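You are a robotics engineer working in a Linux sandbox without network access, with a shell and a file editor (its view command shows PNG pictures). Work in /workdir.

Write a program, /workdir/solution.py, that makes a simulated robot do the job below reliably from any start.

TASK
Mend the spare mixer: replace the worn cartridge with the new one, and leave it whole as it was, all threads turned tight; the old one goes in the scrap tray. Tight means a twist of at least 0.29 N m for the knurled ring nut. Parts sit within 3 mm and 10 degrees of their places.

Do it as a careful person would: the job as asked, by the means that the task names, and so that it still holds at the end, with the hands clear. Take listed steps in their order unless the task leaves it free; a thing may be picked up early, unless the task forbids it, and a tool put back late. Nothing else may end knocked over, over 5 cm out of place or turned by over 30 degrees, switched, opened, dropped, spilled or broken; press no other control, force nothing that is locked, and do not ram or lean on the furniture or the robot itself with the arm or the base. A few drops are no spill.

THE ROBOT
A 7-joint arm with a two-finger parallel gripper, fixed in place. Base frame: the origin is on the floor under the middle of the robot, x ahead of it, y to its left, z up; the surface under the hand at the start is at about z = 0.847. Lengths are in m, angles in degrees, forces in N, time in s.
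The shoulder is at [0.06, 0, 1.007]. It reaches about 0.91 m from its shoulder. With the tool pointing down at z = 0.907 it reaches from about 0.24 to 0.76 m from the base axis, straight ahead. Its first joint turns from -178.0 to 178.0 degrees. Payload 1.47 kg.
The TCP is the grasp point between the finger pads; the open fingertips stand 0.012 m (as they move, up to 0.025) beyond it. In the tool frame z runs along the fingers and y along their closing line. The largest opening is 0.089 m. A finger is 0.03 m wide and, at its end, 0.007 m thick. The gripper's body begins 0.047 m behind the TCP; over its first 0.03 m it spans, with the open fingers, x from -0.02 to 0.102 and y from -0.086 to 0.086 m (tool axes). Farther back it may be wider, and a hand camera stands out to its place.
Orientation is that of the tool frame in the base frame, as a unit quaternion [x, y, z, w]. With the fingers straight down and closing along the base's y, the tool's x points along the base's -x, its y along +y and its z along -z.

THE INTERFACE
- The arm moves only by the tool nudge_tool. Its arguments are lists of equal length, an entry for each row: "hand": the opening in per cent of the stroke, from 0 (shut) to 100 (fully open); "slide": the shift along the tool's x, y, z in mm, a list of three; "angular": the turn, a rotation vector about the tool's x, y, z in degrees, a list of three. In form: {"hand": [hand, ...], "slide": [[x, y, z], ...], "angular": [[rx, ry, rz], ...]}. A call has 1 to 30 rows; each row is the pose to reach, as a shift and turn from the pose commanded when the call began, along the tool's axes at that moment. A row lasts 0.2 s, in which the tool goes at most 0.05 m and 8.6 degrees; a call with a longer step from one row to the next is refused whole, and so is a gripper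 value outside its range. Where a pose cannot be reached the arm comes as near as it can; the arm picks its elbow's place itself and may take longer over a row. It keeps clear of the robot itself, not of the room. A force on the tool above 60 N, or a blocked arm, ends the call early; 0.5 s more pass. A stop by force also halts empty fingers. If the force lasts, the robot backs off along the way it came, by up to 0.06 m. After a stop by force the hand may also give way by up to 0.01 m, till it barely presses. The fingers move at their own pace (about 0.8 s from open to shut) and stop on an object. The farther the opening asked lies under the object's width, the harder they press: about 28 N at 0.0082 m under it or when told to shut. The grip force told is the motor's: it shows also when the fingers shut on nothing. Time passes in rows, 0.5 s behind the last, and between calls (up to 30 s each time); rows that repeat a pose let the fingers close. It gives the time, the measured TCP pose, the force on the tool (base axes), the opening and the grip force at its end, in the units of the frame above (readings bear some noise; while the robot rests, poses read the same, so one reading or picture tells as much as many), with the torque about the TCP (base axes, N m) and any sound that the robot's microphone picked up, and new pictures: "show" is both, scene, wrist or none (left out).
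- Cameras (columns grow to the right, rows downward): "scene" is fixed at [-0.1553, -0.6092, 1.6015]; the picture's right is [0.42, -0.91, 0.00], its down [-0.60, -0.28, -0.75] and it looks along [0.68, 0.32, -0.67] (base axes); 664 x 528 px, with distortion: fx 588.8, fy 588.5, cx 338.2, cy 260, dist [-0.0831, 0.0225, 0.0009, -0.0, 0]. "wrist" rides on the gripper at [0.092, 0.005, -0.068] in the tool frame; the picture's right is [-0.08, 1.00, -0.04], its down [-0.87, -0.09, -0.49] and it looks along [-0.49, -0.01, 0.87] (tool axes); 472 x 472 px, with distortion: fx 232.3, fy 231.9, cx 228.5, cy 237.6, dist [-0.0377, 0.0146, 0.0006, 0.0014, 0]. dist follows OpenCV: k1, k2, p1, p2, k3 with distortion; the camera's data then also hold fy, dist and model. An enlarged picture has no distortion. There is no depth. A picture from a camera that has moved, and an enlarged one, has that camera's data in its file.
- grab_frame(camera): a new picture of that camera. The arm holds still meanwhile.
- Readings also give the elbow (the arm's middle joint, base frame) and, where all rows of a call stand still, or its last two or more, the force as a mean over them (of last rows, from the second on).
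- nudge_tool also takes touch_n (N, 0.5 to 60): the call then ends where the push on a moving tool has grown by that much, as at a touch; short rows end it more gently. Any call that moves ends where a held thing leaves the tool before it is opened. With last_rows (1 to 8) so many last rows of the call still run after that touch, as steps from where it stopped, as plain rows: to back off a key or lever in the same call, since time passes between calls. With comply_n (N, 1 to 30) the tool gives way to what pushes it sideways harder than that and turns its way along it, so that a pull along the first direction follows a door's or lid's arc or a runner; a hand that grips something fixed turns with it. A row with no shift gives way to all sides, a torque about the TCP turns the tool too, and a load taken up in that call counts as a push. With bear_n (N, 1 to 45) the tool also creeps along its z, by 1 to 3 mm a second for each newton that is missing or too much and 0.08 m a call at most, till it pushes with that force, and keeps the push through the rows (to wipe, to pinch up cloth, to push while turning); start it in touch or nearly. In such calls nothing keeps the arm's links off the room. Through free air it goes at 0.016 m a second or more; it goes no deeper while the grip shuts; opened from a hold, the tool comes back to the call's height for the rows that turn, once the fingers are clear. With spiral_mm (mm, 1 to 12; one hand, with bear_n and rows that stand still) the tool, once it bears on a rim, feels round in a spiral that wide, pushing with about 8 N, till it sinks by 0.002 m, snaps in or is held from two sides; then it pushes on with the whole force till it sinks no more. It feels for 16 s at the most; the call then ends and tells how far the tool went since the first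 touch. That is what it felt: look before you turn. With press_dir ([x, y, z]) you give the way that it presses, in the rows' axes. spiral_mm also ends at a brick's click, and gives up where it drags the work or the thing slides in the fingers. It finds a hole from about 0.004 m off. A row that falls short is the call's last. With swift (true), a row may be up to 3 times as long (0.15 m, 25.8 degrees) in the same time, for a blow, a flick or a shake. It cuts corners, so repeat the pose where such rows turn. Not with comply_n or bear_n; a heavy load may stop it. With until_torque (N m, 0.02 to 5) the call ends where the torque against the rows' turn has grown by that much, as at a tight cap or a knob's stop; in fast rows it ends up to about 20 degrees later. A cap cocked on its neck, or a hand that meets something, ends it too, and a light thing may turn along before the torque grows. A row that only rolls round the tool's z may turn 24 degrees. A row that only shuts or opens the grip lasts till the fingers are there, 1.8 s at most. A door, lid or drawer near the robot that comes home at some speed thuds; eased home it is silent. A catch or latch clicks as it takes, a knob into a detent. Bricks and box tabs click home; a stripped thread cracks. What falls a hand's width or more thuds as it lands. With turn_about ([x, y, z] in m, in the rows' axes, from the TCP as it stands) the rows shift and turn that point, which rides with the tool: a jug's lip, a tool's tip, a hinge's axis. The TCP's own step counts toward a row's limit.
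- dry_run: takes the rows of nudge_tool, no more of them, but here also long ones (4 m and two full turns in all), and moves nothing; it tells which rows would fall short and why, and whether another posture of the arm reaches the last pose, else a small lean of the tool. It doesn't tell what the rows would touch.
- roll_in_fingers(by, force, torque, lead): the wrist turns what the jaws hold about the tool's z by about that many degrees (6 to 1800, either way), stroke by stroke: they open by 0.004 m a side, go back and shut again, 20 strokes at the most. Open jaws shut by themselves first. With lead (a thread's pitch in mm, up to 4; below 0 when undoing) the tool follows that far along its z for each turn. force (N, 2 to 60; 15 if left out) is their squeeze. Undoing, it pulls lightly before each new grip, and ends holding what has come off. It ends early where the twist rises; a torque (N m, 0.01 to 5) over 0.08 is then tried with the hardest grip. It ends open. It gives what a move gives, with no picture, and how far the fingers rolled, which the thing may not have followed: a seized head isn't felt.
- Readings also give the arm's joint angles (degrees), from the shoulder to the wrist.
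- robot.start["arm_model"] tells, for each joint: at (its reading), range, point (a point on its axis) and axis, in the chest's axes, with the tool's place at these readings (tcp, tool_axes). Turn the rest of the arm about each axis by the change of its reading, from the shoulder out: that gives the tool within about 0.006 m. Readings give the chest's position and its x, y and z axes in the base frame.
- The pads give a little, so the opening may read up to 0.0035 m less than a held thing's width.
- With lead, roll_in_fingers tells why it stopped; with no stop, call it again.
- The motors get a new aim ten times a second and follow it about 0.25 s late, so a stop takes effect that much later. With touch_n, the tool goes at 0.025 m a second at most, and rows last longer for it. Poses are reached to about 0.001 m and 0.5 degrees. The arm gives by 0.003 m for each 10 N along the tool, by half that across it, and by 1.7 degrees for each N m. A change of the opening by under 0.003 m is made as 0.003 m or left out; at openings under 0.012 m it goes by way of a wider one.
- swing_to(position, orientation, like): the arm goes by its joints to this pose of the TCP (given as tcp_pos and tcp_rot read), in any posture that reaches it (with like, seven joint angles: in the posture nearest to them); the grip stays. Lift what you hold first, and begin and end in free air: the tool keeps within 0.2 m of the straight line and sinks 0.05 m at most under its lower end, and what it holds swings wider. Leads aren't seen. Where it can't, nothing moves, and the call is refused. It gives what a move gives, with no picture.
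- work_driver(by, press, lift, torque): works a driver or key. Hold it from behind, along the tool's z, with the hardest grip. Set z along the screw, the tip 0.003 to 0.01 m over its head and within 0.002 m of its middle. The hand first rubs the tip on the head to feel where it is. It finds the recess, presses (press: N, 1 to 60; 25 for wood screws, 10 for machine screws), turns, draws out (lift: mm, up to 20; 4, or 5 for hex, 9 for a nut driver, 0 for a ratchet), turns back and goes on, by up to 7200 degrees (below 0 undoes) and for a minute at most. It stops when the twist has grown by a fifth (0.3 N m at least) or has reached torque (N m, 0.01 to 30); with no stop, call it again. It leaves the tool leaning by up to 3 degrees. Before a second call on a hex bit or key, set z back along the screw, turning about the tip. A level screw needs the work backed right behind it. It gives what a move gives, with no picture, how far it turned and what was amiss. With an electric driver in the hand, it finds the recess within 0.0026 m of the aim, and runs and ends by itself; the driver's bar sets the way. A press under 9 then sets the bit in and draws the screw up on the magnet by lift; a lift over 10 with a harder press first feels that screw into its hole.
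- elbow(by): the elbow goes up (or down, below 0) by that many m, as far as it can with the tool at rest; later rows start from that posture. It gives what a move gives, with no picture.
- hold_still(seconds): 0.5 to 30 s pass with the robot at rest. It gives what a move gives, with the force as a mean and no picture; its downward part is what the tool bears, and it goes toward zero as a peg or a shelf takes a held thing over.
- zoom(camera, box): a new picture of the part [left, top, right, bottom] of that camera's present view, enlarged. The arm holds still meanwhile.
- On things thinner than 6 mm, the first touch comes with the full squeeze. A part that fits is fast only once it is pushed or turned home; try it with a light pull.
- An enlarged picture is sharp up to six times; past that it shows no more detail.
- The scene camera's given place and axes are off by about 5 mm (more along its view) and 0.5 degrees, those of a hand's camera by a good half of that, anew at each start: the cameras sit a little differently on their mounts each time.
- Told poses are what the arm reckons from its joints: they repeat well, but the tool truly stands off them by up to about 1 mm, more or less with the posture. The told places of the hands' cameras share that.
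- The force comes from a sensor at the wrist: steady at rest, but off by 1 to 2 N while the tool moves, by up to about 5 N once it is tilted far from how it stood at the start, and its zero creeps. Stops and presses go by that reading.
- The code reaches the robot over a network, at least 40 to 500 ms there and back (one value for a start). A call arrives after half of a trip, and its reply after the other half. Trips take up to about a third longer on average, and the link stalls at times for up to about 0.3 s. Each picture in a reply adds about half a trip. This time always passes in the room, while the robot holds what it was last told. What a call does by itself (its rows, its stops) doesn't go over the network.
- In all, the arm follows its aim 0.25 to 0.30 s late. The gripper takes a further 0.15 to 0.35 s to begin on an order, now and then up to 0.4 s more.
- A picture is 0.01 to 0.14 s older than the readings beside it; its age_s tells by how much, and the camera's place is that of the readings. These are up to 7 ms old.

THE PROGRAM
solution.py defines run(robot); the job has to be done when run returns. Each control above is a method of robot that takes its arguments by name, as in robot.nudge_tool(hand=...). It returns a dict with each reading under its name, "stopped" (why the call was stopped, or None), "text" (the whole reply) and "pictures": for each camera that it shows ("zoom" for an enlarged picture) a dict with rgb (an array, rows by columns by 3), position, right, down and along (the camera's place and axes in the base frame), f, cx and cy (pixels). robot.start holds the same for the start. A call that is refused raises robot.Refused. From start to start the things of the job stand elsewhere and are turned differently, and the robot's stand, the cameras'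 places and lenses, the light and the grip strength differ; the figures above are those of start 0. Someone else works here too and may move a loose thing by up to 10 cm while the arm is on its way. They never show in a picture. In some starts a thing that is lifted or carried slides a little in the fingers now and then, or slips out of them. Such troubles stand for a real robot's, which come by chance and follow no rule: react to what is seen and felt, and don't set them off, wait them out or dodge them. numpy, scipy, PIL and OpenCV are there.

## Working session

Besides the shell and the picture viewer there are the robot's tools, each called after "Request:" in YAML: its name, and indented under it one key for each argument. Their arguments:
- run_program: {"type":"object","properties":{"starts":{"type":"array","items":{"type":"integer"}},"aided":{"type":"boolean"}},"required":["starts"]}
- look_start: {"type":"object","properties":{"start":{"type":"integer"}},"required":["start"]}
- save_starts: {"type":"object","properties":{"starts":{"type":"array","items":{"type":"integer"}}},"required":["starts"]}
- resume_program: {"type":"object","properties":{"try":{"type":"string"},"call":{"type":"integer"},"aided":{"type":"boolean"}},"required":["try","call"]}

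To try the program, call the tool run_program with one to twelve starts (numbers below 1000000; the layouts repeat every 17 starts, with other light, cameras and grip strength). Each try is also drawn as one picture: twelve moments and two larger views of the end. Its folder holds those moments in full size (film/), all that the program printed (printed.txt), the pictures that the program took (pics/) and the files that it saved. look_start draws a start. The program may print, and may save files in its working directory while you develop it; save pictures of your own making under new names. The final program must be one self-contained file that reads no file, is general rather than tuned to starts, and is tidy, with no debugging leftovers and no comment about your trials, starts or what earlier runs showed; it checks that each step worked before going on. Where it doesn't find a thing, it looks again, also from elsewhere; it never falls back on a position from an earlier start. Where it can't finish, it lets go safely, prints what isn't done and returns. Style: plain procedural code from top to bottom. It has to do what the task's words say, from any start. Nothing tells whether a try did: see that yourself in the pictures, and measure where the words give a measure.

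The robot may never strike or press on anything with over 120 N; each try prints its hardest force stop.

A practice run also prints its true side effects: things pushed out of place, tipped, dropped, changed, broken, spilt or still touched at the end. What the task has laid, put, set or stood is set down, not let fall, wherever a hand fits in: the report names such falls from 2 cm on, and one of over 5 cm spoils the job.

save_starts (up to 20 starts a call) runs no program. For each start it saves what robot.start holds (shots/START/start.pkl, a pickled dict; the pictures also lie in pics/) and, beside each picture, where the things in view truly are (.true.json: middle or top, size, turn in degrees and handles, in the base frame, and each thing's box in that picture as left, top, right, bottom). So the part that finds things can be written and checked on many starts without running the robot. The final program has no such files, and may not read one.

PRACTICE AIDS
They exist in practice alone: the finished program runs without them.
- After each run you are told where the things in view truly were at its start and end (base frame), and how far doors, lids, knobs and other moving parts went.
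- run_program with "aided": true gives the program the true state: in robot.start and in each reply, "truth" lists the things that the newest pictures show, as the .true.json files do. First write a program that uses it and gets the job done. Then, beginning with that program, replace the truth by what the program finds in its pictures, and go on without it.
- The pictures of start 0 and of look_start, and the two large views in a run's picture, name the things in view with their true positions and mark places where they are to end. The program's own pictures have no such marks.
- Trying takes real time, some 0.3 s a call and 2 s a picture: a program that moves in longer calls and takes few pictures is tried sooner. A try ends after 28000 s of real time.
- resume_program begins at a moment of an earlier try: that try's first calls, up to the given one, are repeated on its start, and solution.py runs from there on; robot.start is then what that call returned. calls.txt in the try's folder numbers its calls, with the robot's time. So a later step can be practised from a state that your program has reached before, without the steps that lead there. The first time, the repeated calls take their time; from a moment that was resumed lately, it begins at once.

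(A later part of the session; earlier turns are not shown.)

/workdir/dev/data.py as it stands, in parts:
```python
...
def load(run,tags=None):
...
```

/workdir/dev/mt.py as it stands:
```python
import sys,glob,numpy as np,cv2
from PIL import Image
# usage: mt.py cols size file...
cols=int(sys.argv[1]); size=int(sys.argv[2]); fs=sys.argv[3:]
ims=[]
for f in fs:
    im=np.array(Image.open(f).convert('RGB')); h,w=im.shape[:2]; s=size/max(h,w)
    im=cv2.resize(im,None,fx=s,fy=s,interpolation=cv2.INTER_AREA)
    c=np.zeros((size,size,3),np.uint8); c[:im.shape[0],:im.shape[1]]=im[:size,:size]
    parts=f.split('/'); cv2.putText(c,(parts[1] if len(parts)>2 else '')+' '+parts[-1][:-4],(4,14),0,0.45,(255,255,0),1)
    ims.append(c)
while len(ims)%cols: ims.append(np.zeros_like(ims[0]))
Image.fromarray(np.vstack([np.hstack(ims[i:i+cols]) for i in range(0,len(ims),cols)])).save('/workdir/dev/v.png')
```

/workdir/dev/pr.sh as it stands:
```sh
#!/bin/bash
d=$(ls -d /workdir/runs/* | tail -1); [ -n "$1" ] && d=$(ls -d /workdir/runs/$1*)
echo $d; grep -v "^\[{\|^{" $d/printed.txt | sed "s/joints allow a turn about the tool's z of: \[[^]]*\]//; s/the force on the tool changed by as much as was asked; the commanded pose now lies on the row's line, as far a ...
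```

```bash
cd /workdir; ls runs/012_start24 runs/012_start24/*/; cat runs/012_start24/calls.txt | cut -c1-200 | tail -8; cd dev; ./pr.sh 012_start17 200
```

```text
runs/012_start24:
calls.txt
film
film.png
map1.png
map2.png
map3.png
meta2.pkl
pics
printed.txt
solution.py

runs/012_start24/film/:
00_0s.png
01_6s.png
02_13s.png
03_20s.png
04_27s.png
05_47s.png
06_55s.png
07_61s.png
08_66s.png
09_73s.png
10_82s.png
11_82s.png

runs/012_start24/pics/:
000_scene.json
000_scene.png
000_wrist.json
000_wrist.png
008_wrist.json
008_wrist.png
010_wrist.json
010_wrist.png
013_wrist.json
013_wrist.png
015_wrist.json
015_wrist.png
018_wrist.json
018_wrist.png
020_wrist.json
020_wrist.png
023_zoom.json
023_zoom.png
025_zoom.json
025_zoom.png
028_zoom.json
028_zoom.png
26 65.1 s nudge_tool
27 66.0 s nudge_tool
28 67.2 s nudge_tool
29 69.5 s nudge_tool
30 70.5 s nudge_tool
31 72.7 s nudge_tool
32 77.4 s nudge_tool
33 81.7 s nudge_tool
/workdir/runs/012_start17
survey([0.4919, -0.2954, 0.821]) = None t30 p[ 225.6 -249.2 1182. ] w140 l-0.2 F[0.2 0.  0.1] gap88.8 
fit_mixer(list, [0.4969, -0.3054, 0.821]) = <p[ 491.6 -303.6  844.9] yaw135.5 tilt0.0 s[99.4 99.7] sc0.81> t30 p[ 225.6 -249.2 1182. ] w140 l-0.2 F[0.2 0.  0.1] gap88.8 
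adopt(<p[ 491.6 -303.6  844.9] yaw135.5 tilt0.0 s[99.4 99.7] sc0.81>, [0.0001, -0.0019, -0.0035, -0.0, -0.0021, -0.0037]) = None t30 p[ 225.6 -249.2 1182. ] w140 l-0.2 F[0.2 0.  0.1] gap88.8 
adopt(<p[ 491.4 -303.4  846.9] yaw135.7 tilt0.0 s[99.7 99.6] sc0.83>, [-0.0004, -0.0003, -0.0013, -0.0019, 0.0003, -0.0008]) = None t53 p[ 495.7 -301.8 1109.5] w-85 l0.1 F[0.  0.4 0.3] gap88.8 
 ! stopped in row 9: TOUCH; the commanded pose now lies on the  t67 p[ 491.5 -303.2 1024.1] w-6 l-0.1 F[0.  0.4 0.6] gap0.0
feel_top(lever) = 0.9996 t68 p[ 491.3 -303.4 1038.4] w-6 l0.1 F[ 0.1  0.1 -0.1] gap0.0 
adopt(<p[ 491.4 -303.4  847.9] yaw135.7 tilt0.0 s[99.7 99.6] sc0.83>, [-0.0, 0.0005, -0.0009, 0.0, 0.0, 0.0]) = None t68 p[ 491.3 -303.4 1038.4] w-6 l0.1 F[ 0.1  0.1 -0.1] gap0.0 
inspect(new cartridge, [0.2914, -0.3384, 0.8479]) = <p[ 295.3 -339.6  848. ] yaw88.2 tilt0.0 s[99.7 99.6] sc0.92> t78 p[ 290.7 -341.6  966. ] w-86 l-0.4 F[-0.1  0.1  0. ] gap69.5 
>transfer(lever, set_aside)
   ! heard: pop t95 p[ 491.6 -303.7 1004.6] w9 l0.1 F[-0.1  0.2 -0.8] gap42.0
  drive(1.0060, 50, [-0.14, 0.25, -0.04]) = True t96 p[ 491.4 -303.6 1007.4] w9 l0.1 F[-0.1  0.3 -0.8] gap42.0 
 pick(lever) = None t98 p[ 491.4 -303.  1049.4] w9 l0.1 F[-0.3  0.2 -0.9] gap42.0 
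  weigh_up(lever) = True t105 p[ 542.7 -148.6  909.5] w-90 l0.2 F[-0.1  0.2 -0.8] gap42.0 <p[  0.1   0.  -26.7] yaw179.5 tilt0.3 s[99.7 99.6] sc0.77>
  ! stopped in row 7: TOUCH; the commanded pose now lies on the  t110 p[ 541.2 -149.1  874.5] w-90 l0.0 F[-0.1  0.4  0. ] gap42.0
 set_down(lever, [0.5414, -0.1484, 0.8479], 72.8669) = None t114 p[ 541.3 -148.7  956.7] w-90 l0.0 F[-0.1  0.2 -0.1] gap61.9 
transfer(lever, set_aside) = None t114 p[ 541.3 -148.7  956.7] w-90 l0.0 F[-0.1  0.2 -0.1] gap61.9 
  ! stopped in row 9: TOUCH; the commanded pose now lies on the  t132 p[ 491.2 -302.9  991.8] w54 l-0.2 F[-0.4  0.2  0.6] gap24.8
 feel_top(shroud) = 0.9673 t133 p[ 490.8 -303.8 1006. ] w54 l0.0 F[-0.1 -0.1 -0.3] gap24.8 
centre_on_shroud() = None t154 p[ 491.  -303.6  964.9] w-36 l0.2 F[ 0.   0.1 -0.1] gap62.8 
>transfer(shroud, set_aside)
   ! heard: pop t173 p[ 491.3 -303.5  971.3] w-6 l0.2 F[-0.5  0.6 -0.1] gap47.3
  drive(0.9741, 50, [-0.02, 0.19, -0.07]) = True t176 p[ 490.8 -303.2  976.6] w-6 l0.1 F[-0.2  0.1 -0.4] gap47.3 
 pick(shroud) = None t178 p[ 490.7 -303.6 1048.9] w-6 l0.1 F[-0.1  0.  -0.6] gap47.3 
  weigh_up(shroud) = True t183 p[ 437.  -133.   909.5] w-60 l-0.0 F[-0.2  0.3 -0.4] gap47.3 <p[  0.3   0.  -26.1] yaw164.7 tilt0.2 s[99.7 99.6] sc0.93>
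  ! stopped in row 7: TOUCH; the commanded pose now lies on the  t187 p[ 436.9 -133.9  874. ] w-60 l0.1 F[0.  0.1 0.4] gap47.3
 set_down(shroud, [0.4364, -0.1334, 0.8479], 40.4848) = None t192 p[ 435.5 -133.4  956.4] w-60 l0.1 F[-0.2  0.1 -0.3] gap67.6 
transfer(shroud, set_aside) = None t192 p[ 435.5 -133.4  956.4] w-60 l0.1 F[-0.2  0.1 -0.3] gap67.6 
  ! stopped in row 7: TOUCH; the commanded pose now lies on the  t206 p[ 491.5 -303.7  988. ] w-6 l0.3 F[0.  0.2 0.4] gap25.2
 feel_top(nut) = 0.9635 t207 p[ 490.9 -303.4 1000.9] w-6 l-0.1 F[ 0.2  0.  -0.3] gap25.2 
 free_arc() = (np.int64(-120), np.int64(120)) t207 p[ 490.9 -303.4 1000.9] w-6 l-0.1 F[ 0.2  0.  -0.3] gap25.2 
unscrew() = None t275 p[ 491.4 -303.7 1046.2] w-120 l0.2 F[ 0.4  0.1 -0.2] gap54.8 
>transfer(nut, set_aside)
  drive(0.9796, 50, [0.25, 0.11, -0.19]) = True t296 p[ 490.8 -303.6  981.6] w-6 l0.1 F[ 0.4  0.1 -0.8] gap40.3 
 pick(nut) = None t298 p[ 491.  -303.2 1048.8] w-6 l-0.0 F[ 0.2  0.1 -1. ] gap40.3 
  weigh_up(nut) = True t302 p[496.7 -58.5 908.8] w-30 l-0.1 F[ 0.4  0.  -0.6] gap40.3 <p[  0.3  -0.  -26.9] yaw164.9 tilt0.1 s[99.7 99.6] sc0.92>
  ! stopped in row 7: TOUCH; the commanded pose now lies on the  t307 p[496.3 -58.3 874.8] w-30 l0.3 F[0.2 0.3 0.3] gap40.3
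 set_down(nut, [0.4964, -0.0584, 0.8479], 22.3775) = None t311 p[496.1 -59.1 956.9] w-30 l0.3 F[ 0.4  0.1 -0.3] gap59.6 
transfer(nut, set_aside) = None t311 p[496.1 -59.1 956.9] w-30 l0.3 F[ 0.4  0.1 -0.3] gap59.6 
 ! stopped in row 9: TOUCH; the commanded pose now lies on the  t326 p[ 491.2 -303.4 1015.8] w-6 l-0.1 F[-0.1  0.2  0.4] gap0.0
feel_top(worn cartridge) = 0.9913 t327 p[ 490.7 -303.4 1030.4] w-6 l0.1 F[ 0.2 -0.1 -0.5] gap0.0 
>transfer(worn cartridge, scrap)
  drive(1.0148, 50, [0.32, 0.03, -0.2]) = True t355 p[ 491.3 -303.7 1015.7] w-6 l0.2 F[ 0.6  0.1 -0.7] gap18.1 
 pick(worn cartridge) = None t357 p[ 491.3 -303.5 1075.9] w-6 l0.2 F[ 0.3  0.2 -0.5] gap18.1 
  weigh_up(worn cartridge) = True t361 p[ 361.7 -492.8  943. ] w1 l0.1 F[ 0.5  0.1 -0.4] gap18.1 <p[ -0.1  -0.  -56.4] yaw165.7 tilt0.4 s[99.7 99.6] sc0.84>
  ! stopped in row 7: TOUCH; the commanded pose now lies on the  t366 p[ 360.9 -492.2  908. ] w2 l0.6 F[0.2 0.  0.2] gap18.1
 set_down(worn cartridge, [0.3616, -0.4924, 0.8519], 300) = None t369 p[ 360.8 -491.9  956.9] w2 l0.6 F[ 0.4  0.2 -0.5] gap38.0 
transfer(worn cartridge, scrap) = None t369 p[ 360.8 -491.9  956.9] w2 l0.6 F[ 0.4  0.2 -0.5] gap38.0 
>transfer(new cartridge, refit)
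  inspect(new cartridge, [0.2953, -0.3396, 0.848]) = <p[ 295.2 -339.5  848. ] yaw88.4 tilt0.0 s[99.7 99.6] sc0.93> t378 p[ 295.3 -342.8  957.5] w-86 l0.2 F[0. 0. 0.] gap69.9 
 pick(new cartridge) = None t403 p[ 295.4 -338.9  987.8] w36 l-0.2 F[ 0.3  0.1 -0.7] gap18.1 
  weigh_up(new cartridge) = True t406 p[ 491.9 -303.6 1035.1] w9 l-0.3 F[ 0.2  0.1 -0.5] gap18.1 <p[ -0.   -0.  -56.9] yaw179.3 tilt0.3 s[99.7 99.6] sc0.87>
  ! stopped in row 14: TOUCH; the commanded pose now lies on the t418 p[ 491.3 -303.4  985.5] w9 l-0.2 F[0.2 0.  0.7] gap18.1
  drive(0.9864, 45, [0.12, 0.08, -0.54]) = True t419 p[ 491.2 -303.4  987.7] w9 l-0.2 F[ 0.3 -0.3 -2. ] gap18.1 
 put_on(new cartridge) = None t420 p[ 491.1 -302.9  988.6] w9 l-0.2 F[-0.1 -0.  -0.8] gap38.0 
  ! stopped in row 9: TOUCH; the commanded pose now lies on the  t428 p[ 491.5 -303.8 1017. ] w9 l-0.1 F[ 0.1  0.  -0.4] gap0.0
  drive(1.0121, 48, [0.19, 0.03, -0.28]) = False t456 p[ 487.7 -300.4 1016.1] w9 l0.1 F[ 1.4 -1.   2.9] gap0.0 
  ! stopped in row 6: TOUCH; the commanded pose now lies on the  t462 p[ 491.6 -304.2 1016.1] w9 l0.0 F[0.2 0.  0.4] gap0.0
 feel_top(new cartridge) = 0.9916 t463 p[ 490.3 -303.  1030.5] w9 l-0.1 F[ 0.5  0.  -0.2] gap0.0 
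The new cartridge is on, +0.3 mm off the former height.
transfer(new cartridge, refit) = None t463 p[ 490.3 -303.  1030.5] w9 l-0.1 F[ 0.5  0.  -0.2] gap0.0 
>transfer(nut, screw_on)
  inspect(nut, [0.4967, -0.0582, 0.8479]) = <p[496.3 -58.2 847.9] yaw-0.1 tilt0.0 s[99.7 99.6] sc0.98> t471 p[495.2 -61.1 957.8] w-8 l0.1 F[-0.1  0.1  0.1] gap70.3 
 pick(nut) = None t486 p[496.7 -57.8 959.3] w-8 l0.2 F[ 0.2  0.  -1. ] gap40.3 
  weigh_up(nut) = True t490 p[ 490.7 -304.6 1037.8] w-6 l-0.0 F[ 0.3  0.2 -0.8] gap40.3 <p[ -0.2   0.  -26.3] yaw-0.1 tilt0.3 s[99.7 99.6] sc0.94>
  ! stopped in row 20: TOUCH; the commanded pose now lies on the t501 p[ 491.6 -303.7  972.4] w-6 l0.0 F[0.5 0.4 0.2] gap40.3
 put_on(nut) = None t502 p[ 491.6 -303.7  972.4] w-6 l0.0 F[ 0.4  0.  -0.1] gap59.6 
 free_arc() = (np.int64(-120), np.int64(120)) t502 p[ 491.6 -303.7  972.4] w-6 l0.0 F[ 0.4  0.  -0.1] gap59.6 
 ! stopped in row 4: the torque grew by the amount asked; the c t587 p[ 492.2 -301.9  967.5] w-97 l-0.2 F[3.4 1.4 1. ] gap40.3
  ! stopped in row 8: TOUCH; the commanded pose now lies on the  t617 p[ 491.7 -304.   986.4] w8 l0.0 F[0.4 0.2 0.3] gap24.8
 feel_top(nut) = 0.9619 t618 p[ 490.9 -303.4 1000.5] w8 l0.1 F[ 0.4  0.  -0.4] gap24.8 
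The nut is tightened to 0.4 N m, -1.6 mm off the former height.
transfer(nut, screw_on) = None t618 p[ 490.9 -303.4 1000.5] w8 l0.1 F[ 0.4  0.  -0.4] gap24.8 
>transfer(shroud, refit)
  inspect(shroud, [0.4371, -0.1336, 0.8479]) = <p[ 435.5 -133.1  848.1] yaw-0.7 tilt0.0 s[99.7 99.6] sc0.98> t626 p[ 434.9 -135.5  958.8] w10 l-0.1 F[ 0.6 -0.2  0. ] gap70.3 
 pick(shroud) = None t646 p[ 435.9 -132.8  959.8] w-64 l0.2 F[ 0.6 -0.2 -0.4] gap47.3 
  weigh_up(shroud) = True t650 p[ 490.5 -304.1 1037.6] w-6 l0.2 F[ 0.4  0.  -0.4] gap47.3 <p[ -0.3  -0.  -26.4] yaw-45.1 tilt0.5 s[99.7 99.6] sc0.96>
  ! stopped in row 22: TOUCH; the commanded pose now lies on the t659 p[ 491.4 -303.8  966.2] w-6 l0.1 F[0.4 0.  0.6] gap47.3
 put_on(shroud) = None t660 p[ 491.4 -303.8  966.2] w-6 l0.1 F[0.6 0.  0. ] gap67.2 
  ! stopped in row 8: TOUCH; the commanded pose now lies on the  t669 p[ 490.8 -303.9  992.8] w-6 l0.1 F[0.5 0.  0.5] gap24.8
   ! heard: snap t671 p[ 491.2 -304.1  991.5] w-6 l-0.0 F[-2.1  2.1  8. ] gap24.8
  drive(0.9876, 48, [0.54, -0.08, -0.29]) = False t674 p[ 491.2 -304.1  991.6] w-6 l-0.0 F[0.5 0.3 2.4] gap24.8 
  ! stopped in row 5: TOUCH; the commanded pose now lies on the  t678 p[ 491.2 -303.6  991.6] w-6 l0.3 F[ 0.6 -0.3  0.5] gap24.8
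 feel_top(shroud) = 0.9671 t679 p[ 490.7 -303.3 1006.6] w-6 l-0.2 F[ 0.5  0.  -0.2] gap24.8 
The shroud is on, -0.2 mm off the former height, snapped in.
transfer(shroud, refit) = None t679 p[ 490.7 -303.3 1006.6] w-6 l-0.2 F[ 0.5  0.  -0.2] gap24.8 
>transfer(lever, refit)
  inspect(lever, [0.5413, -0.149, 0.8478]) = <p[ 541.6 -148.6  847.5] yaw-108.3 tilt0.0 s[99.7 99.6] sc0.75> t687 p[ 539.6 -146.6  956.7] w88 l0.0 F[ 0.6 -0.1 -0.1] gap70.3 
 pick(lever) = None t714 p[ 541.3 -148.4  959.3] w-89 l0.2 F[ 0.5 -0.1 -1. ] gap42.0 
  weigh_up(lever) = True t719 p[ 492.  -303.  1040.2] w9 l0.4 F[ 0.5 -0.2 -1. ] gap42.0 <p[ -0.7  -0.  -26.5] yaw-179.2 tilt0.5 s[99.7 99.6] sc0.83>
  ! stopped in row 11: TOUCH; the commanded pose now lies on the t726 p[ 491.5 -304.1  999.6] w10 l0.5 F[0.5 0.1 0.5] gap42.0
 put_on(lever) = None t728 p[ 491.5 -304.1  999.6] w10 l0.5 F[ 0.6 -0.1 -0.1] gap61.9 
  ! stopped in row 8: TOUCH; the commanded pose now lies on the  t739 p[ 491.1 -303.8 1025.1] w10 l0.1 F[0.7 0.1 0.3] gap0.0
   ! heard: snap t742 p[ 491.2 -303.4 1023.9] w10 l0.3 F[-1.3  1.7  8. ] gap0.0
  drive(1.0206, 48, [0.68, -0.14, -0.35]) = False t744 p[ 491.2 -303.4 1023.9] w10 l0.1 F[ 0.7 -0.   2.2] gap0.0 
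  ! stopped in row 6: TOUCH; the commanded pose now lies on the  t748 p[ 490.6 -303.5 1023.9] w10 l0.2 F[0.7 0.1 0.4] gap0.0
 feel_top(lever) = 0.9994 t749 p[ 491.1 -304.1 1038.9] w10 l-0.3 F[ 0.7 -0.2 -0.7] gap0.0 
The lever is on, -0.2 mm off the former height, snapped in.
transfer(lever, refit) = None t749 p[ 491.1 -304.1 1038.9] w10 l-0.3 F[ 0.7 -0.2 -0.7] gap0.0 
The mixer is mended.
cpu 19.088047974
                                                                                                                                                                                                        
```

```bash
cd /workdir; cat runs/012_start24/printed.txt | cut -c1-600 | head -12; cd dev; ./pr.sh 012_start21 170 | grep -v "TOUCH"; python mt.py 2 700 ../runs/012_start24/map1.png ../runs/012_start24/map3.png ../runs/012_start24/film/09_73s.png ../runs/012_start24/film/10_82s.png
```

```text
survey([0.6225, -0.4035, 0.6234]) = None t31 p[ 296.  -374.9  983.6] w140 l0.0 F[-0.1  0.2 -0.2] gap88.8 
fit_mixer(list, [0.6325, -0.3985, 0.6384]) = <p[ 622.9 -395.6  654.7] yaw134.5 tilt0.0 s[86.6 85.3] sc0.83> t31 p[ 296.  -374.9  983.6] w140 l0.0 F[-0.1  0.2 -0.2] gap88.8 
adopt(<p[ 622.9 -395.6  654.7] yaw134.5 tilt0.0 s[86.6 85.3] sc0.83>, [0.0012, -0.0, 0.0011, 0.0028, -0.005, -0.0051]) = None t31 p[ 296.  -374.9  983.6] w140 l0.0 F[-0.1  0.2 -0.2] gap88.8 
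adopt(<p[ 623.3 -395.7  655. ] yaw134.5 tilt0.0 s[86.4 85.4] sc0.85>, [-0.0002, -0.0009, -0.0006, -0.0018, 0.0004, -0.0008]) = None t55 p[ 624.7 -386.8  898.4] w-84 l-0.2 F[-0.3  0.1  0.2] gap88.8 
 ! stopped in row 9: TOUCH; the commanded pose now lies on the  t70 p[ 623.9 -395.8  810.9] w-5 l-0.3 F[-0.4  0.2  0.5] gap0.0
feel_top(lever) = 0.7864 t70 p[ 622.8 -395.1  824.7] w-5 l0.4 F[ 0.2 -0.2 -0.2] gap0.0 
adopt(<p[ 623.3 -395.7  656.4] yaw134.5 tilt0.0 s[86.4 85.4] sc0.85>, [0.0, 0.0008, -0.0011, 0.0, 0.0, 0.0]) = None t70 p[ 622.8 -395.1  824.7] w-5 l0.4 F[ 0.2 -0.2 -0.2] gap0.0 
 ! out of reach, approached as far as the arm can: row 18 (row  t82 p[ 615.3 -456.9  797.1] w134 l-1.0 F[ 0.4 -1.5 -1.4] gap70.8
Stopped: stopped in row 19: the force on the tool passed its limit at 95 N (the readings are from after the stop); the commanded pose is now the measured one. Not done: find the new cartridge, take off the lever, find the mixer's axis, take off the shroud, undo the nut, take off the nut, put the worn cartridge in the tray, put in the new cartridge, tighten the nut, put on the shroud, put on the lever.
cpu 12.994394133
                                                                                                                                                                                                                                                                                                                                                                                                                                                                                                                                                                                                                        
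/workdir/runs/012_start21
survey([0.4547, -0.3684, 0.8375]) = None t28 p[ 186.1 -272.1 1196.9] w140 l0.1 F[ 0.  -0.1  0. ] gap88.7 
fit_mixer(list, [0.5197, -0.3284, 0.7175]) = <p[ 504.7 -332.1  775.7] yaw137.9 tilt0.0 s[110.9 111.1] sc0.80> t28 p[ 186.1 -272.1 1196.9] w140 l0.1 F[ 0.  -0.1  0. ] gap8
adopt(<p[ 504.7 -332.1  775.7] yaw137.9 tilt0.0 s[110.9 111.1] sc0.80>, [-0.0004, 0.0004, 0.0022, 0.0032, 0.0059, 0.0001]) = None t28 p[ 186.1 -272.1 1196.9] w140 l0.1 F[
adopt(<p[ 504.3 -331.7  778.5] yaw138.0 tilt0.0 s[110.6 110.8] sc0.82>, [0.0003, 0.0003, -0.0016, -0.0012, -0.0006, -0.0011]) = None t52 p[ 511.7 -320.  1058.8] w-83 l-0.
feel_top(lever) = 0.9469 t66 p[ 504.8 -331.3  987.5] w-9 l0.1 F[ 0.2 -0.2  0. ] gap0.0 
adopt(<p[ 504.3 -331.7  778. ] yaw138.0 tilt0.0 s[110.6 110.8] sc0.82>, [-0.0, -0.0002, 0.0004, 0.0, 0.0, 0.0]) = None t66 p[ 504.8 -331.3  987.5] w-9 l0.1 F[ 0.2 -0.2  0
inspect(new cartridge, [0.3843, -0.2367, 0.778]) = <p[ 389.  -240.4  778.3] yaw-93.8 tilt0.0 s[110.6 110.8] sc0.88> t74 p[ 390.8 -232.9  909.9] w-35 l-0.1 F[ 0.  -0.1 -0.
>transfer(lever, set_aside)
   ! heard: pop, pop t94 p[ 506.  -333.2  953.5] w-10 l0.2 F[ 0.2  0.6 -9.2] gap47.3
   ! heard: snap t95 p[ 505.1 -332.   948.4] w-10 l0.1 F[ 0.7 -0.6 -2.1] gap47.3
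  drive(0.9502, 50, [0.02, -0.12, 0.19]) = True t95 p[ 505.1 -332.   948.4] w-10 l0.1 F[ 0.7 -0.6 -2.1] gap47.3 
 pick(lever) = None t96 p[ 504.6 -332.2  996.8] w-10 l-0.1 F[-0.2 -0.1 -2.7] gap47.3 
  weigh_up(lever) = True t100 p[ 569.7 -161.7  840.4] w0 l0.3 F[ 0.2  0.4 -2.2] gap47.3 <p[ -0.3  -0.  -26.9] yaw164.2 tilt0.3 s[110.6 110.8] sc0.81>
 set_down(lever, [0.5693, -0.1617, 0.778], -17.6182) = None t109 p[ 569.7 -161.7  894.7] w0 l-0.5 F[ 0.1 -0.3 -0.1] gap67.5 
transfer(lever, set_aside) = None t109 p[ 569.7 -161.7  894.7] w0 l-0.5 F[ 0.1 -0.3 -0.1] gap67.5 
 feel_top(shroud) = 0.9105 t121 p[ 503.8 -330.7  950.5] w50 l-0.1 F[0.2 0.  0.1] gap27.2 
centre_on_shroud() = None t139 p[ 503.8 -331.8  905.7] w-39 l0.1 F[ 0.1 -0.  -0.1] gap68.0 
>transfer(shroud, set_aside)
   ! heard: pop t155 p[ 504.6 -331.9  911.7] w-10 l-0.1 F[ 0.  -0.1 -0.7] gap52.7
  drive(0.9147, 50, [0.24, 0.12, 0.01]) = True t157 p[ 504.7 -332.1  917.6] w-10 l-0.1 F[ 0.1 -0.1 -0.4] gap52.7 
 pick(shroud) = None t160 p[ 504.  -332.5  997. ] w-10 l-0.1 F[-0.1 -0.4 -0.5] gap52.7 
  weigh_up(shroud) = True t165 p[ 436.4 -160.   840.2] w-89 l0.3 F[ 0.2  0.1 -0.2] gap52.7 <p[ -0.8   0.  -26.8] yaw164.9 tilt0.0 s[110.6 110.8] sc0.97>
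 set_down(shroud, [0.4343, -0.1617, 0.778], 66.6300) = None t173 p[ 434.5 -160.3  894.6] w-90 l0.2 F[-0.1  0.3 -0.2] gap72.7 
transfer(shroud, set_aside) = None t173 p[ 434.5 -160.3  894.6] w-90 l0.2 F[-0.1  0.3 -0.2] gap72.7 
 feel_top(nut) = 0.9057 t187 p[ 503.9 -331.6  943.6] w-10 l-0.1 F[ 0.1 -0.1 -0.1] gap26.7 
 free_arc() = (np.int64(-120), np.int64(120)) t187 p[ 503.9 -331.6  943.6] w-10 l-0.1 F[ 0.1 -0.1 -0.1] gap26.7 
 !  t203 p[ 503.9 -331.9  906.4] w-120 l-0.2 F[ 2.6 -1.9 -8.1] gap45.5
unscrew() = None t265 p[ 504.4 -330.9  994.4] w-120 l0.0 F[0. 0. 0.] gap58.5 
>transfer(nut, set_aside)
  drive(0.9199, 50, [0.03, 0.0, 0.17]) = True t285 p[ 503.8 -331.4  922. ] w35 l-0.5 F[ 0.2  0.2 -0.6] gap44.7 
 pick(nut) = None t287 p[ 504.3 -331.2  996.5] w35 l-0.5 F[ 0.  -0.2 -0.8] gap44.7 
  weigh_up(nut) = True t294 p[ 673.3 -145.7  839.7] w-30 l-0.5 F[ 0.   0.1 -0.7] gap44.7 <p[  0.1   0.  -26.5] yaw-150.3 tilt0.3 s[110.6 110.8] sc0.84>
 set_down(nut, [0.6743, -0.1467, 0.778], 16.5658) = None t302 p[ 674.5 -146.8  894.9] w-30 l0.0 F[ 0.3 -0.1  0.1] gap64.5 
transfer(nut, set_aside) = None t302 p[ 674.5 -146.8  894.9] w-30 l0.0 F[ 0.3 -0.1  0.1] gap64.5 
feel_top(worn cartridge) = 0.9382 t317 p[ 504.3 -331.9  977.6] w-9 l0.3 F[ 0.  -0.3  0.3] gap0.0 
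>transfer(worn cartridge, scrap)
  drive(0.9579, 50, [0.14, -0.18, 0.13]) = True t344 p[ 503.8 -331.7  960.4] w-10 l-0.4 F[ 0.1 -0.  -0.1] gap20.0 
 pick(worn cartridge) = None t346 p[ 503.7 -331.9 1029.2] w-10 l-0.4 F[ 0.1 -0.2 -0.3] gap20.0 
  weigh_up(worn cartridge) = True t349 p[ 334.4 -404.   875.9] w4 l-0.2 F[ 0.3  0.  -0.2] gap20.0 <p[ -0.4   0.  -60.7] yaw165.5 tilt0.4 s[110.6 110.8] sc0.75>
 set_down(worn cartridge, [0.3335, -0.4044, 0.782], 300) = None t357 p[ 333.5 -404.4  894.9] w4 l0.4 F[0.1 0.  0.3] gap39.5 
transfer(worn cartridge, scrap) = None t357 p[ 333.5 -404.4  894.9] w4 l0.4 F[0.1 0.  0.3] gap39.5 
>transfer(new cartridge, refit)
  inspect(new cartridge, [0.389, -0.2404, 0.7783]) = <p[ 389.1 -240.8  778.2] yaw-93.3 tilt0.0 s[110.6 110.8] sc0.91> t366 p[ 382.6 -243.   890. ] w143 l0.1 F[ 0.4 -0.3  
 pick(new cartridge) = None t388 p[ 388.9 -240.7  928.7] w-3 l0.0 F[ 0.  -0.1 -0.5] gap20.0 
  weigh_up(new cartridge) = True t394 p[ 503.9 -330.8  982.5] w125 l0.2 F[ 0.1 -0.1 -0.2] gap20.0 <p[ -0.2   0.  -61.7] yaw-59.9 tilt0.8 s[110.6 110.8] sc0.68>
  drive(0.9304, 45, [0.28, -0.12, -0.11]) = True t405 p[ 503.1 -331.9  932.2] w125 l-0.8 F[ 0.2 -0.1 -1.8] gap20.0 
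 put_on(new cartridge) = None t407 p[ 503.2 -331.9  932.4] w125 l-0.5 F[ 0.2 -0.1 -0.2] gap39.5 
  drive(0.9585, 48, [0.37, 0.0, 0.38]) = False t438 p[ 501.5 -329.4  962.9] w125 l-0.3 F[ 1.8 -1.4  4.2] gap0.0 
 feel_top(new cartridge) = 0.9380 t444 p[ 503.7 -331.5  977.3] w125 l0.4 F[0.  0.1 0.2] gap0.0 
The new cartridge is on, -0.2 mm off the former height.
transfer(new cartridge, refit) = None t444 p[ 503.7 -331.5  977.3] w125 l0.4 F[0.  0.1 0.2] gap0.0 
>transfer(nut, screw_on)
  inspect(nut, [0.6745, -0.1472, 0.777]) = <p[ 674.8 -147.2  777.8] yaw-0.1 tilt0.0 s[110.6 110.8] sc0.98> t455 p[ 679.9 -144.3  890.3] w-13 l0.0 F[0.1 0.2 0.5] gap69.5 
 pick(nut) = None t470 p[ 675.3 -147.4  897.5] w-13 l-0.1 F[ 0.2  0.4 -0.8] gap45.2 
  weigh_up(nut) = True t475 p[ 504.8 -331.8  986.9] w-10 l-0.0 F[ 0.   0.2 -0.1] gap45.2 <p[ -0.7   0.  -27.8] yaw0.4 tilt0.1 s[110.6 110.8] sc0.88>
 put_on(nut) = None t487 p[ 505.  -332.2  914.8] w-10 l0.1 F[-0.   0.   0.5] gap64.5 
 free_arc() = (np.int64(-120), np.int64(120)) t487 p[ 505.  -332.2  914.8] w-10 l0.1 F[-0.   0.   0.5] gap64.5 
 ! stopped in row 11: the torque grew by the amount asked; the  t566 p[ 504.2 -331.6  906.8] w-35 l0.1 F[ 0.5 -0.3  0.4] gap44.7
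 feel_top(nut) = 0.9048 t600 p[ 503.7 -331.6  943.3] w22 l-0.2 F[0.  0.1 0.7] gap26.5 
The nut is tightened to 0.4 N m, -0.9 mm off the former height.
transfer(nut, screw_on) = None t600 p[ 503.7 -331.6  943.3] w22 l-0.2 F[0.  0.1 0.7] gap26.5 
>transfer(shroud, refit)
  inspect(shroud, [0.4338, -0.1615, 0.7777]) = <p[ 434.1 -161.2  777.9] yaw-0.3 tilt0.0 s[110.6 110.8] sc0.92> t608 p[ 439.6 -156.9  890.2] w-38 l-0.1 F[ 0.5 -0.1  0.8] g
 pick(shroud) = None t623 p[ 433.8 -161.7  897.4] w-68 l0.0 F[-0.3  0.1  0.4] gap52.5 
  weigh_up(shroud) = True t626 p[ 505.  -331.9  984.6] w-10 l-0.1 F[-0.1  0.2  0.4] gap52.5 <p[  0.2   0.  -26.1] yaw-45.0 tilt0.4 s[110.6 110.8] sc0.97>
 put_on(shroud) = None t640 p[ 504.  -331.8  905.1] w-10 l-0.1 F[0.1 0.3 1. ] gap72.7 
 feel_top(shroud) = 0.9108 t650 p[ 503.8 -332.3  950. ] w-10 l0.3 F[-0.1 -0.1  0.5] gap26.5 
The shroud is on, +0.3 mm off the former height, snapped in.
transfer(shroud, refit) = None t650 p[ 503.8 -332.3  950. ] w-10 l0.3 F[-0.1 -0.1  0.5] gap26.5 
>transfer(lever, refit)
  inspect(lever, [0.5693, -0.1622, 0.7772]) = <p[ 570.1 -162.1  777.9] yaw147.3 tilt0.0 s[110.6 110.8] sc0.86> t658 p[ 576.2 -160.3  889.3] w-2 l0.0 F[-0.2  0.2  0.4] gap
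 pick(lever) = None t676 p[ 569.6 -162.2  897.5] w45 l0.5 F[ 0.1  0.1 -1.6] gap46.5 
  weigh_up(lever) = True t680 p[ 505.6 -332.9  984.6] w35 l0.4 F[ 0.   0.2 -1.3] gap46.5 <p[ -0.9   0.  -27.2] yaw-149.3 tilt0.6 s[110.6 110.8] sc0.69>
  drive(0.9470, 12, [0.31, 0.27, -1.41]) = True t692 p[ 504.3 -331.9  945.1] w36 l0.8 F[-0.4  0.2 -1.3] gap46.5 
 put_on(lever) = None t693 p[ 504.3 -331.8  945.1] w36 l0.8 F[-0.   0.1  0.2] gap66.5 
   ! heard: snap t713 p[ 503.3 -331.5  971.2] w36 l0.8 F[-6.6  4.  39.1] gap0.0
  drive(0.9679, 48, [0.02, 0.14, 0.68]) = False t720 p[ 501.9 -330.   971.4] w36 l0.2 F[ 1.3 -0.9  3.6] gap0.0 
 feel_top(lever) = 0.9469 t726 p[ 503.9 -331.5  986.8] w36 l0.3 F[-0.2  0.5  0.7] gap0.0 
The lever is on, +0.0 mm off the former height, snapped in.
transfer(lever, refit) = None t726 p[ 503.9 -331.5  986.8] w36 l0.3 F[-0.2  0.5  0.7] gap0.0 
The mixer is mended.
cpu 18.903079009
                                                                                                                                                                          
```

View /workdir/dev/v.png

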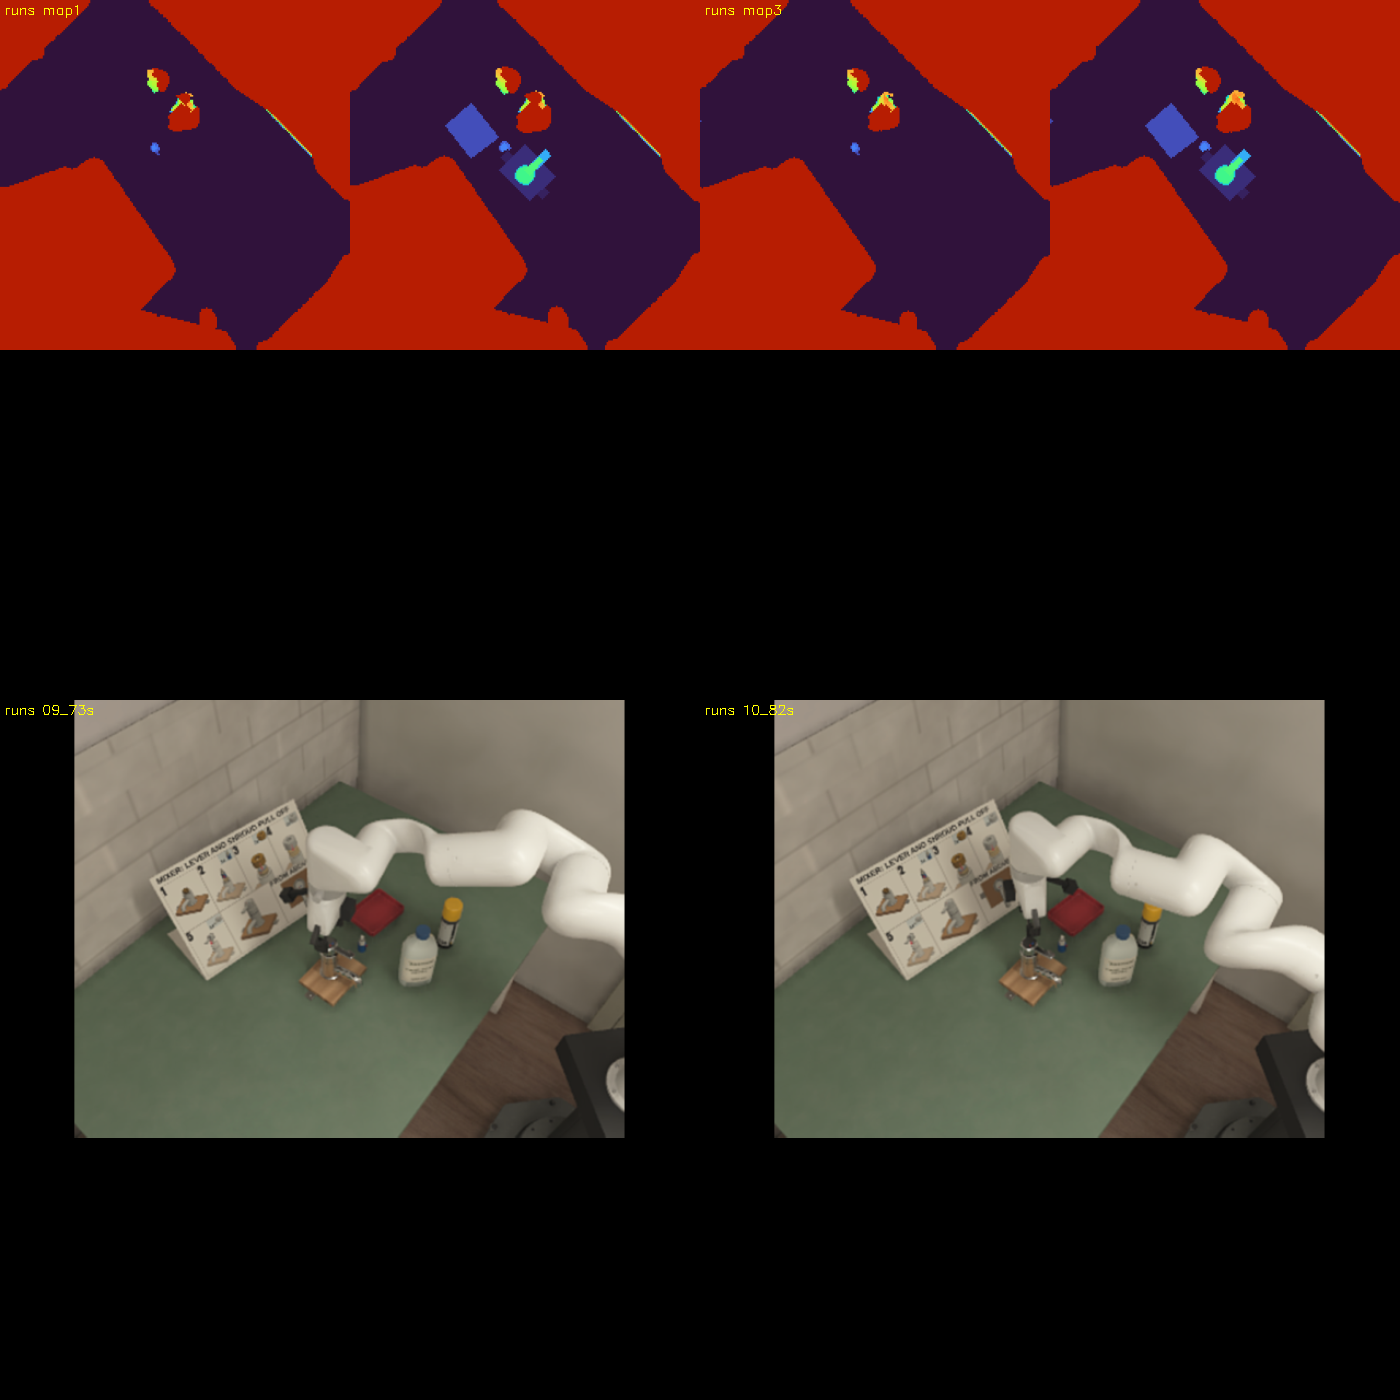

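```bash
cd /workdir; grep -l "left the tool" runs/*/printed.txt; for f in $(grep -l "left the tool" runs/*/printed.txt); do grep -n -B6 -A2 "left the tool" $f | grep -v "^[0-9]*.\[{" | cut -c1-260; done; python - <<'E'
import pickle
s=pickle.load(open('/workdir/shots/0/start.pkl','rb'))
for j in s['arm_model']['joints'] if isinstance(s['arm_model'],dict) and 'joints' in s['arm_model'] else [s['arm_model']]: print(j)
print(s.keys())
E
cat dev/data.py | head -60; nproc
```

```text
runs/011_start19/printed.txt
44-stem probe t281 p[427.5, -521.9, 940.8] y-59.1 F[0.8, 0.3, 1.0] Mz-0.01 gap0.0 g22 stopped in row 7: TOUCH
45-    ext 0.0251
46-grip       t288 p[427.9, -522.3, 905.4] y-58.9 F[1.2, -0.7, 0.6] Mz-0.01 gap19.9 g28 
47-     inhand worn cartridge [-3.   0.4 24.4] dyaw -90.1 tilt 0
48-pulled     t295 p[427.3, -522.1, 959.4] y-58.9 F[1.0, -0.3, 0.2] Mz-0.01 gap19.9 g28 
49-     inhand worn cartridge [-2.4  0.  24.4] dyaw -90.1 tilt 2
50:!!         t297 p[297.8, -608.7, 957.4] y-69.6 F[0.6, 0.0, 0.5] Mz-0.01 gap0.0 g22 heard: thud, thud | stopped in row 5: the held thing left the tool; the commanded pose is now the measured one
51:LOST worn cartridge stopped in row 5: the held thing left the tool; the commanded pose is now the measured one {'name': 'worn cartridge', 'centre': [0.406, -0.745, 0.771], 'size': [0.028, 0.031, 0.07], 'yaw': -34.0, 'tilt': 90, 'foot_top_z': [0.75, 0.791]}
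52-                                                                                                                                                                                                                                                                 
{'at': [75.84, -35.81, -44.66, 92.15, -26.47, 112.68, -153.77], 'range': [[-175.0, 175.0], [-116.0, 118.0], [-175.0, 175.0], [-3.0, 181.0], [-175.0, 175.0], [-95.0, 178.0], [-175.0, 175.0]], 'point': [[0.06, 0.0, 0.0], [0.06, 0.0, 0.0], [0.0181, -0.1662, 0.2376], [0.0613, -0.1459, 0.2595], [0.336, -0.0488, 0.4555], [0.336, -0.0488, 0.4555], [0.4041, -0.0152, 0.3585]], 'axis': [[0.0, 0.0, 1.0], [-0.9696, 0.2446, 0.0], [-0.1431, -0.5673, 0.811], [-0.5502, 0.7267, 0.4112], [0.8274, 0.4084, 0.3854], [-0.4426, 0.8967, 0.0], [-0.0001, -0.0001, -1.0]], 'slides': [False, False, False, False, False, False, False], 'tcp': [0.4041, -0.0152, 0.2087], 'tool_axes': [[-1.0, -0.0007, 0.0001], [-0.0007, 1.0, -0.0001], [-0.0001, -0.0001, -1.0]]}
dict_keys(['stopped', 'text', 't', 'tcp_pos', 'tcp_rot', 'force', 'moment', 'finger_gap', 'grasp_force', 'joint angles', 'elbow', 'chest position', 'chest axes', 'pictures', 'arm_model'])
import pickle,glob,numpy as np,cv2
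from PIL import Image
def load(run,tags=None):
    M=pickle.load(open(f'{run}/meta.pkl','rb'))
    fs=sorted(glob.glob(f'{run}/pics/*.png'),key=lambda f:(int(f.split('/')[-1].split('_')[0]),f))
    assert len(fs)==len(M),(run,len(fs),len(M))
    out=[]
    for m,f in zip(M,fs):
        m['file']=f
        if tags is None or any(m['tag']==t or (t.endswith('*') and m['tag'].startswith(t[:-1])) for t in tags):
            m['pic']['rgb']=np.array(Image.open(f).convert('RGB')); out.append(m)
    return out
def sheet(ims,cols,size,labels=None,out='/workdir/dev/v.png'):
    o=[]
    for i,im in enumerate(ims):
        if im.ndim==2: im=np.dstack([im]*3)
        im=np.clip(im,0,255).astype(np.uint8)
        h,w=im.shape[:2]; s=size/max(h,w)
        im=cv2.resize(im,None,fx=s,fy=s,interpolation=cv2.INTER_AREA)
        c=np.zeros((size,size,3),np.uint8); c[:im.shape[0],:im.shape[1]]=im[:size,:size]
        if labels: cv2.putText(c,str(labels[i]),(3,12),0,0.4,(255,255,0),1)
        o.append(c)
    while len(o)%cols: o.append(np.zeros_like(o[0]))
    Image.fromarray(np.vstack([np.hstack(o[i:i+cols]) for i in range(0,len(o),cols)])).save(out)
import json,os
def unit(a): return np.array([np.cos(np.radians(a)),np.sin(np.radians(a))])
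RUNS=sorted(glob.glob('/workdir/runs/008_*')+glob.glob('/workdir/runs/011_*'),key=lambda s:int(s.split('start')[-1]))
def hub(t):
    c=np.array(t['centre'][:2])
    if 'lever' in t['name'] or 'cartridge' in t['name']: c=c-unit(t['yaw']-90)*(t['size'][1]-t['size'][0])/2
    return c
def facts(T):
    table=T['new cartridge']['foot_top_z'][0]; top=T['mixer lever']['foot_top_z'][1]
    return dict(ax=np.array(T['chrome shroud']['centre'][:2]),table=table,hd=T['mixer lever']['yaw']-90,sz=(top-table)/0.16,sxy=T['chrome shroud']['size'][0]/0.047,cart=hub(T['new cartridge']),lug=T['new cartridge']['yaw']-90)
def starts():
    out=[]
    for d in sorted(glob.glob('/workdir/shots/*'),key=lambda s:int(s.split('/')[-1])):
        s=pickle.load(open(d+'/start.pkl','rb')); T={}
        for f in glob.glob(d+'/**/*.true.json',recursive=True):
            j=json.load(open(f))
            for t in (j if isinstance(j,list) else j.get('things',j)):
                if 'centre' in t or t['name'] not in T: T[t['name']]=t
        out.append((d.split('/')[-1],s['pictures'],np.array(s['tcp_pos']),T))
    for r in RUNS:
        n=r.split('start')[-1]
        if n in [o[0] for o in out]: continue
        M=load(r,['start']); out.append((n,{m['cam']:m['pic'] for m in M},M[0]['tcp'][0],M[0]['truth']))
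    return out
2
```

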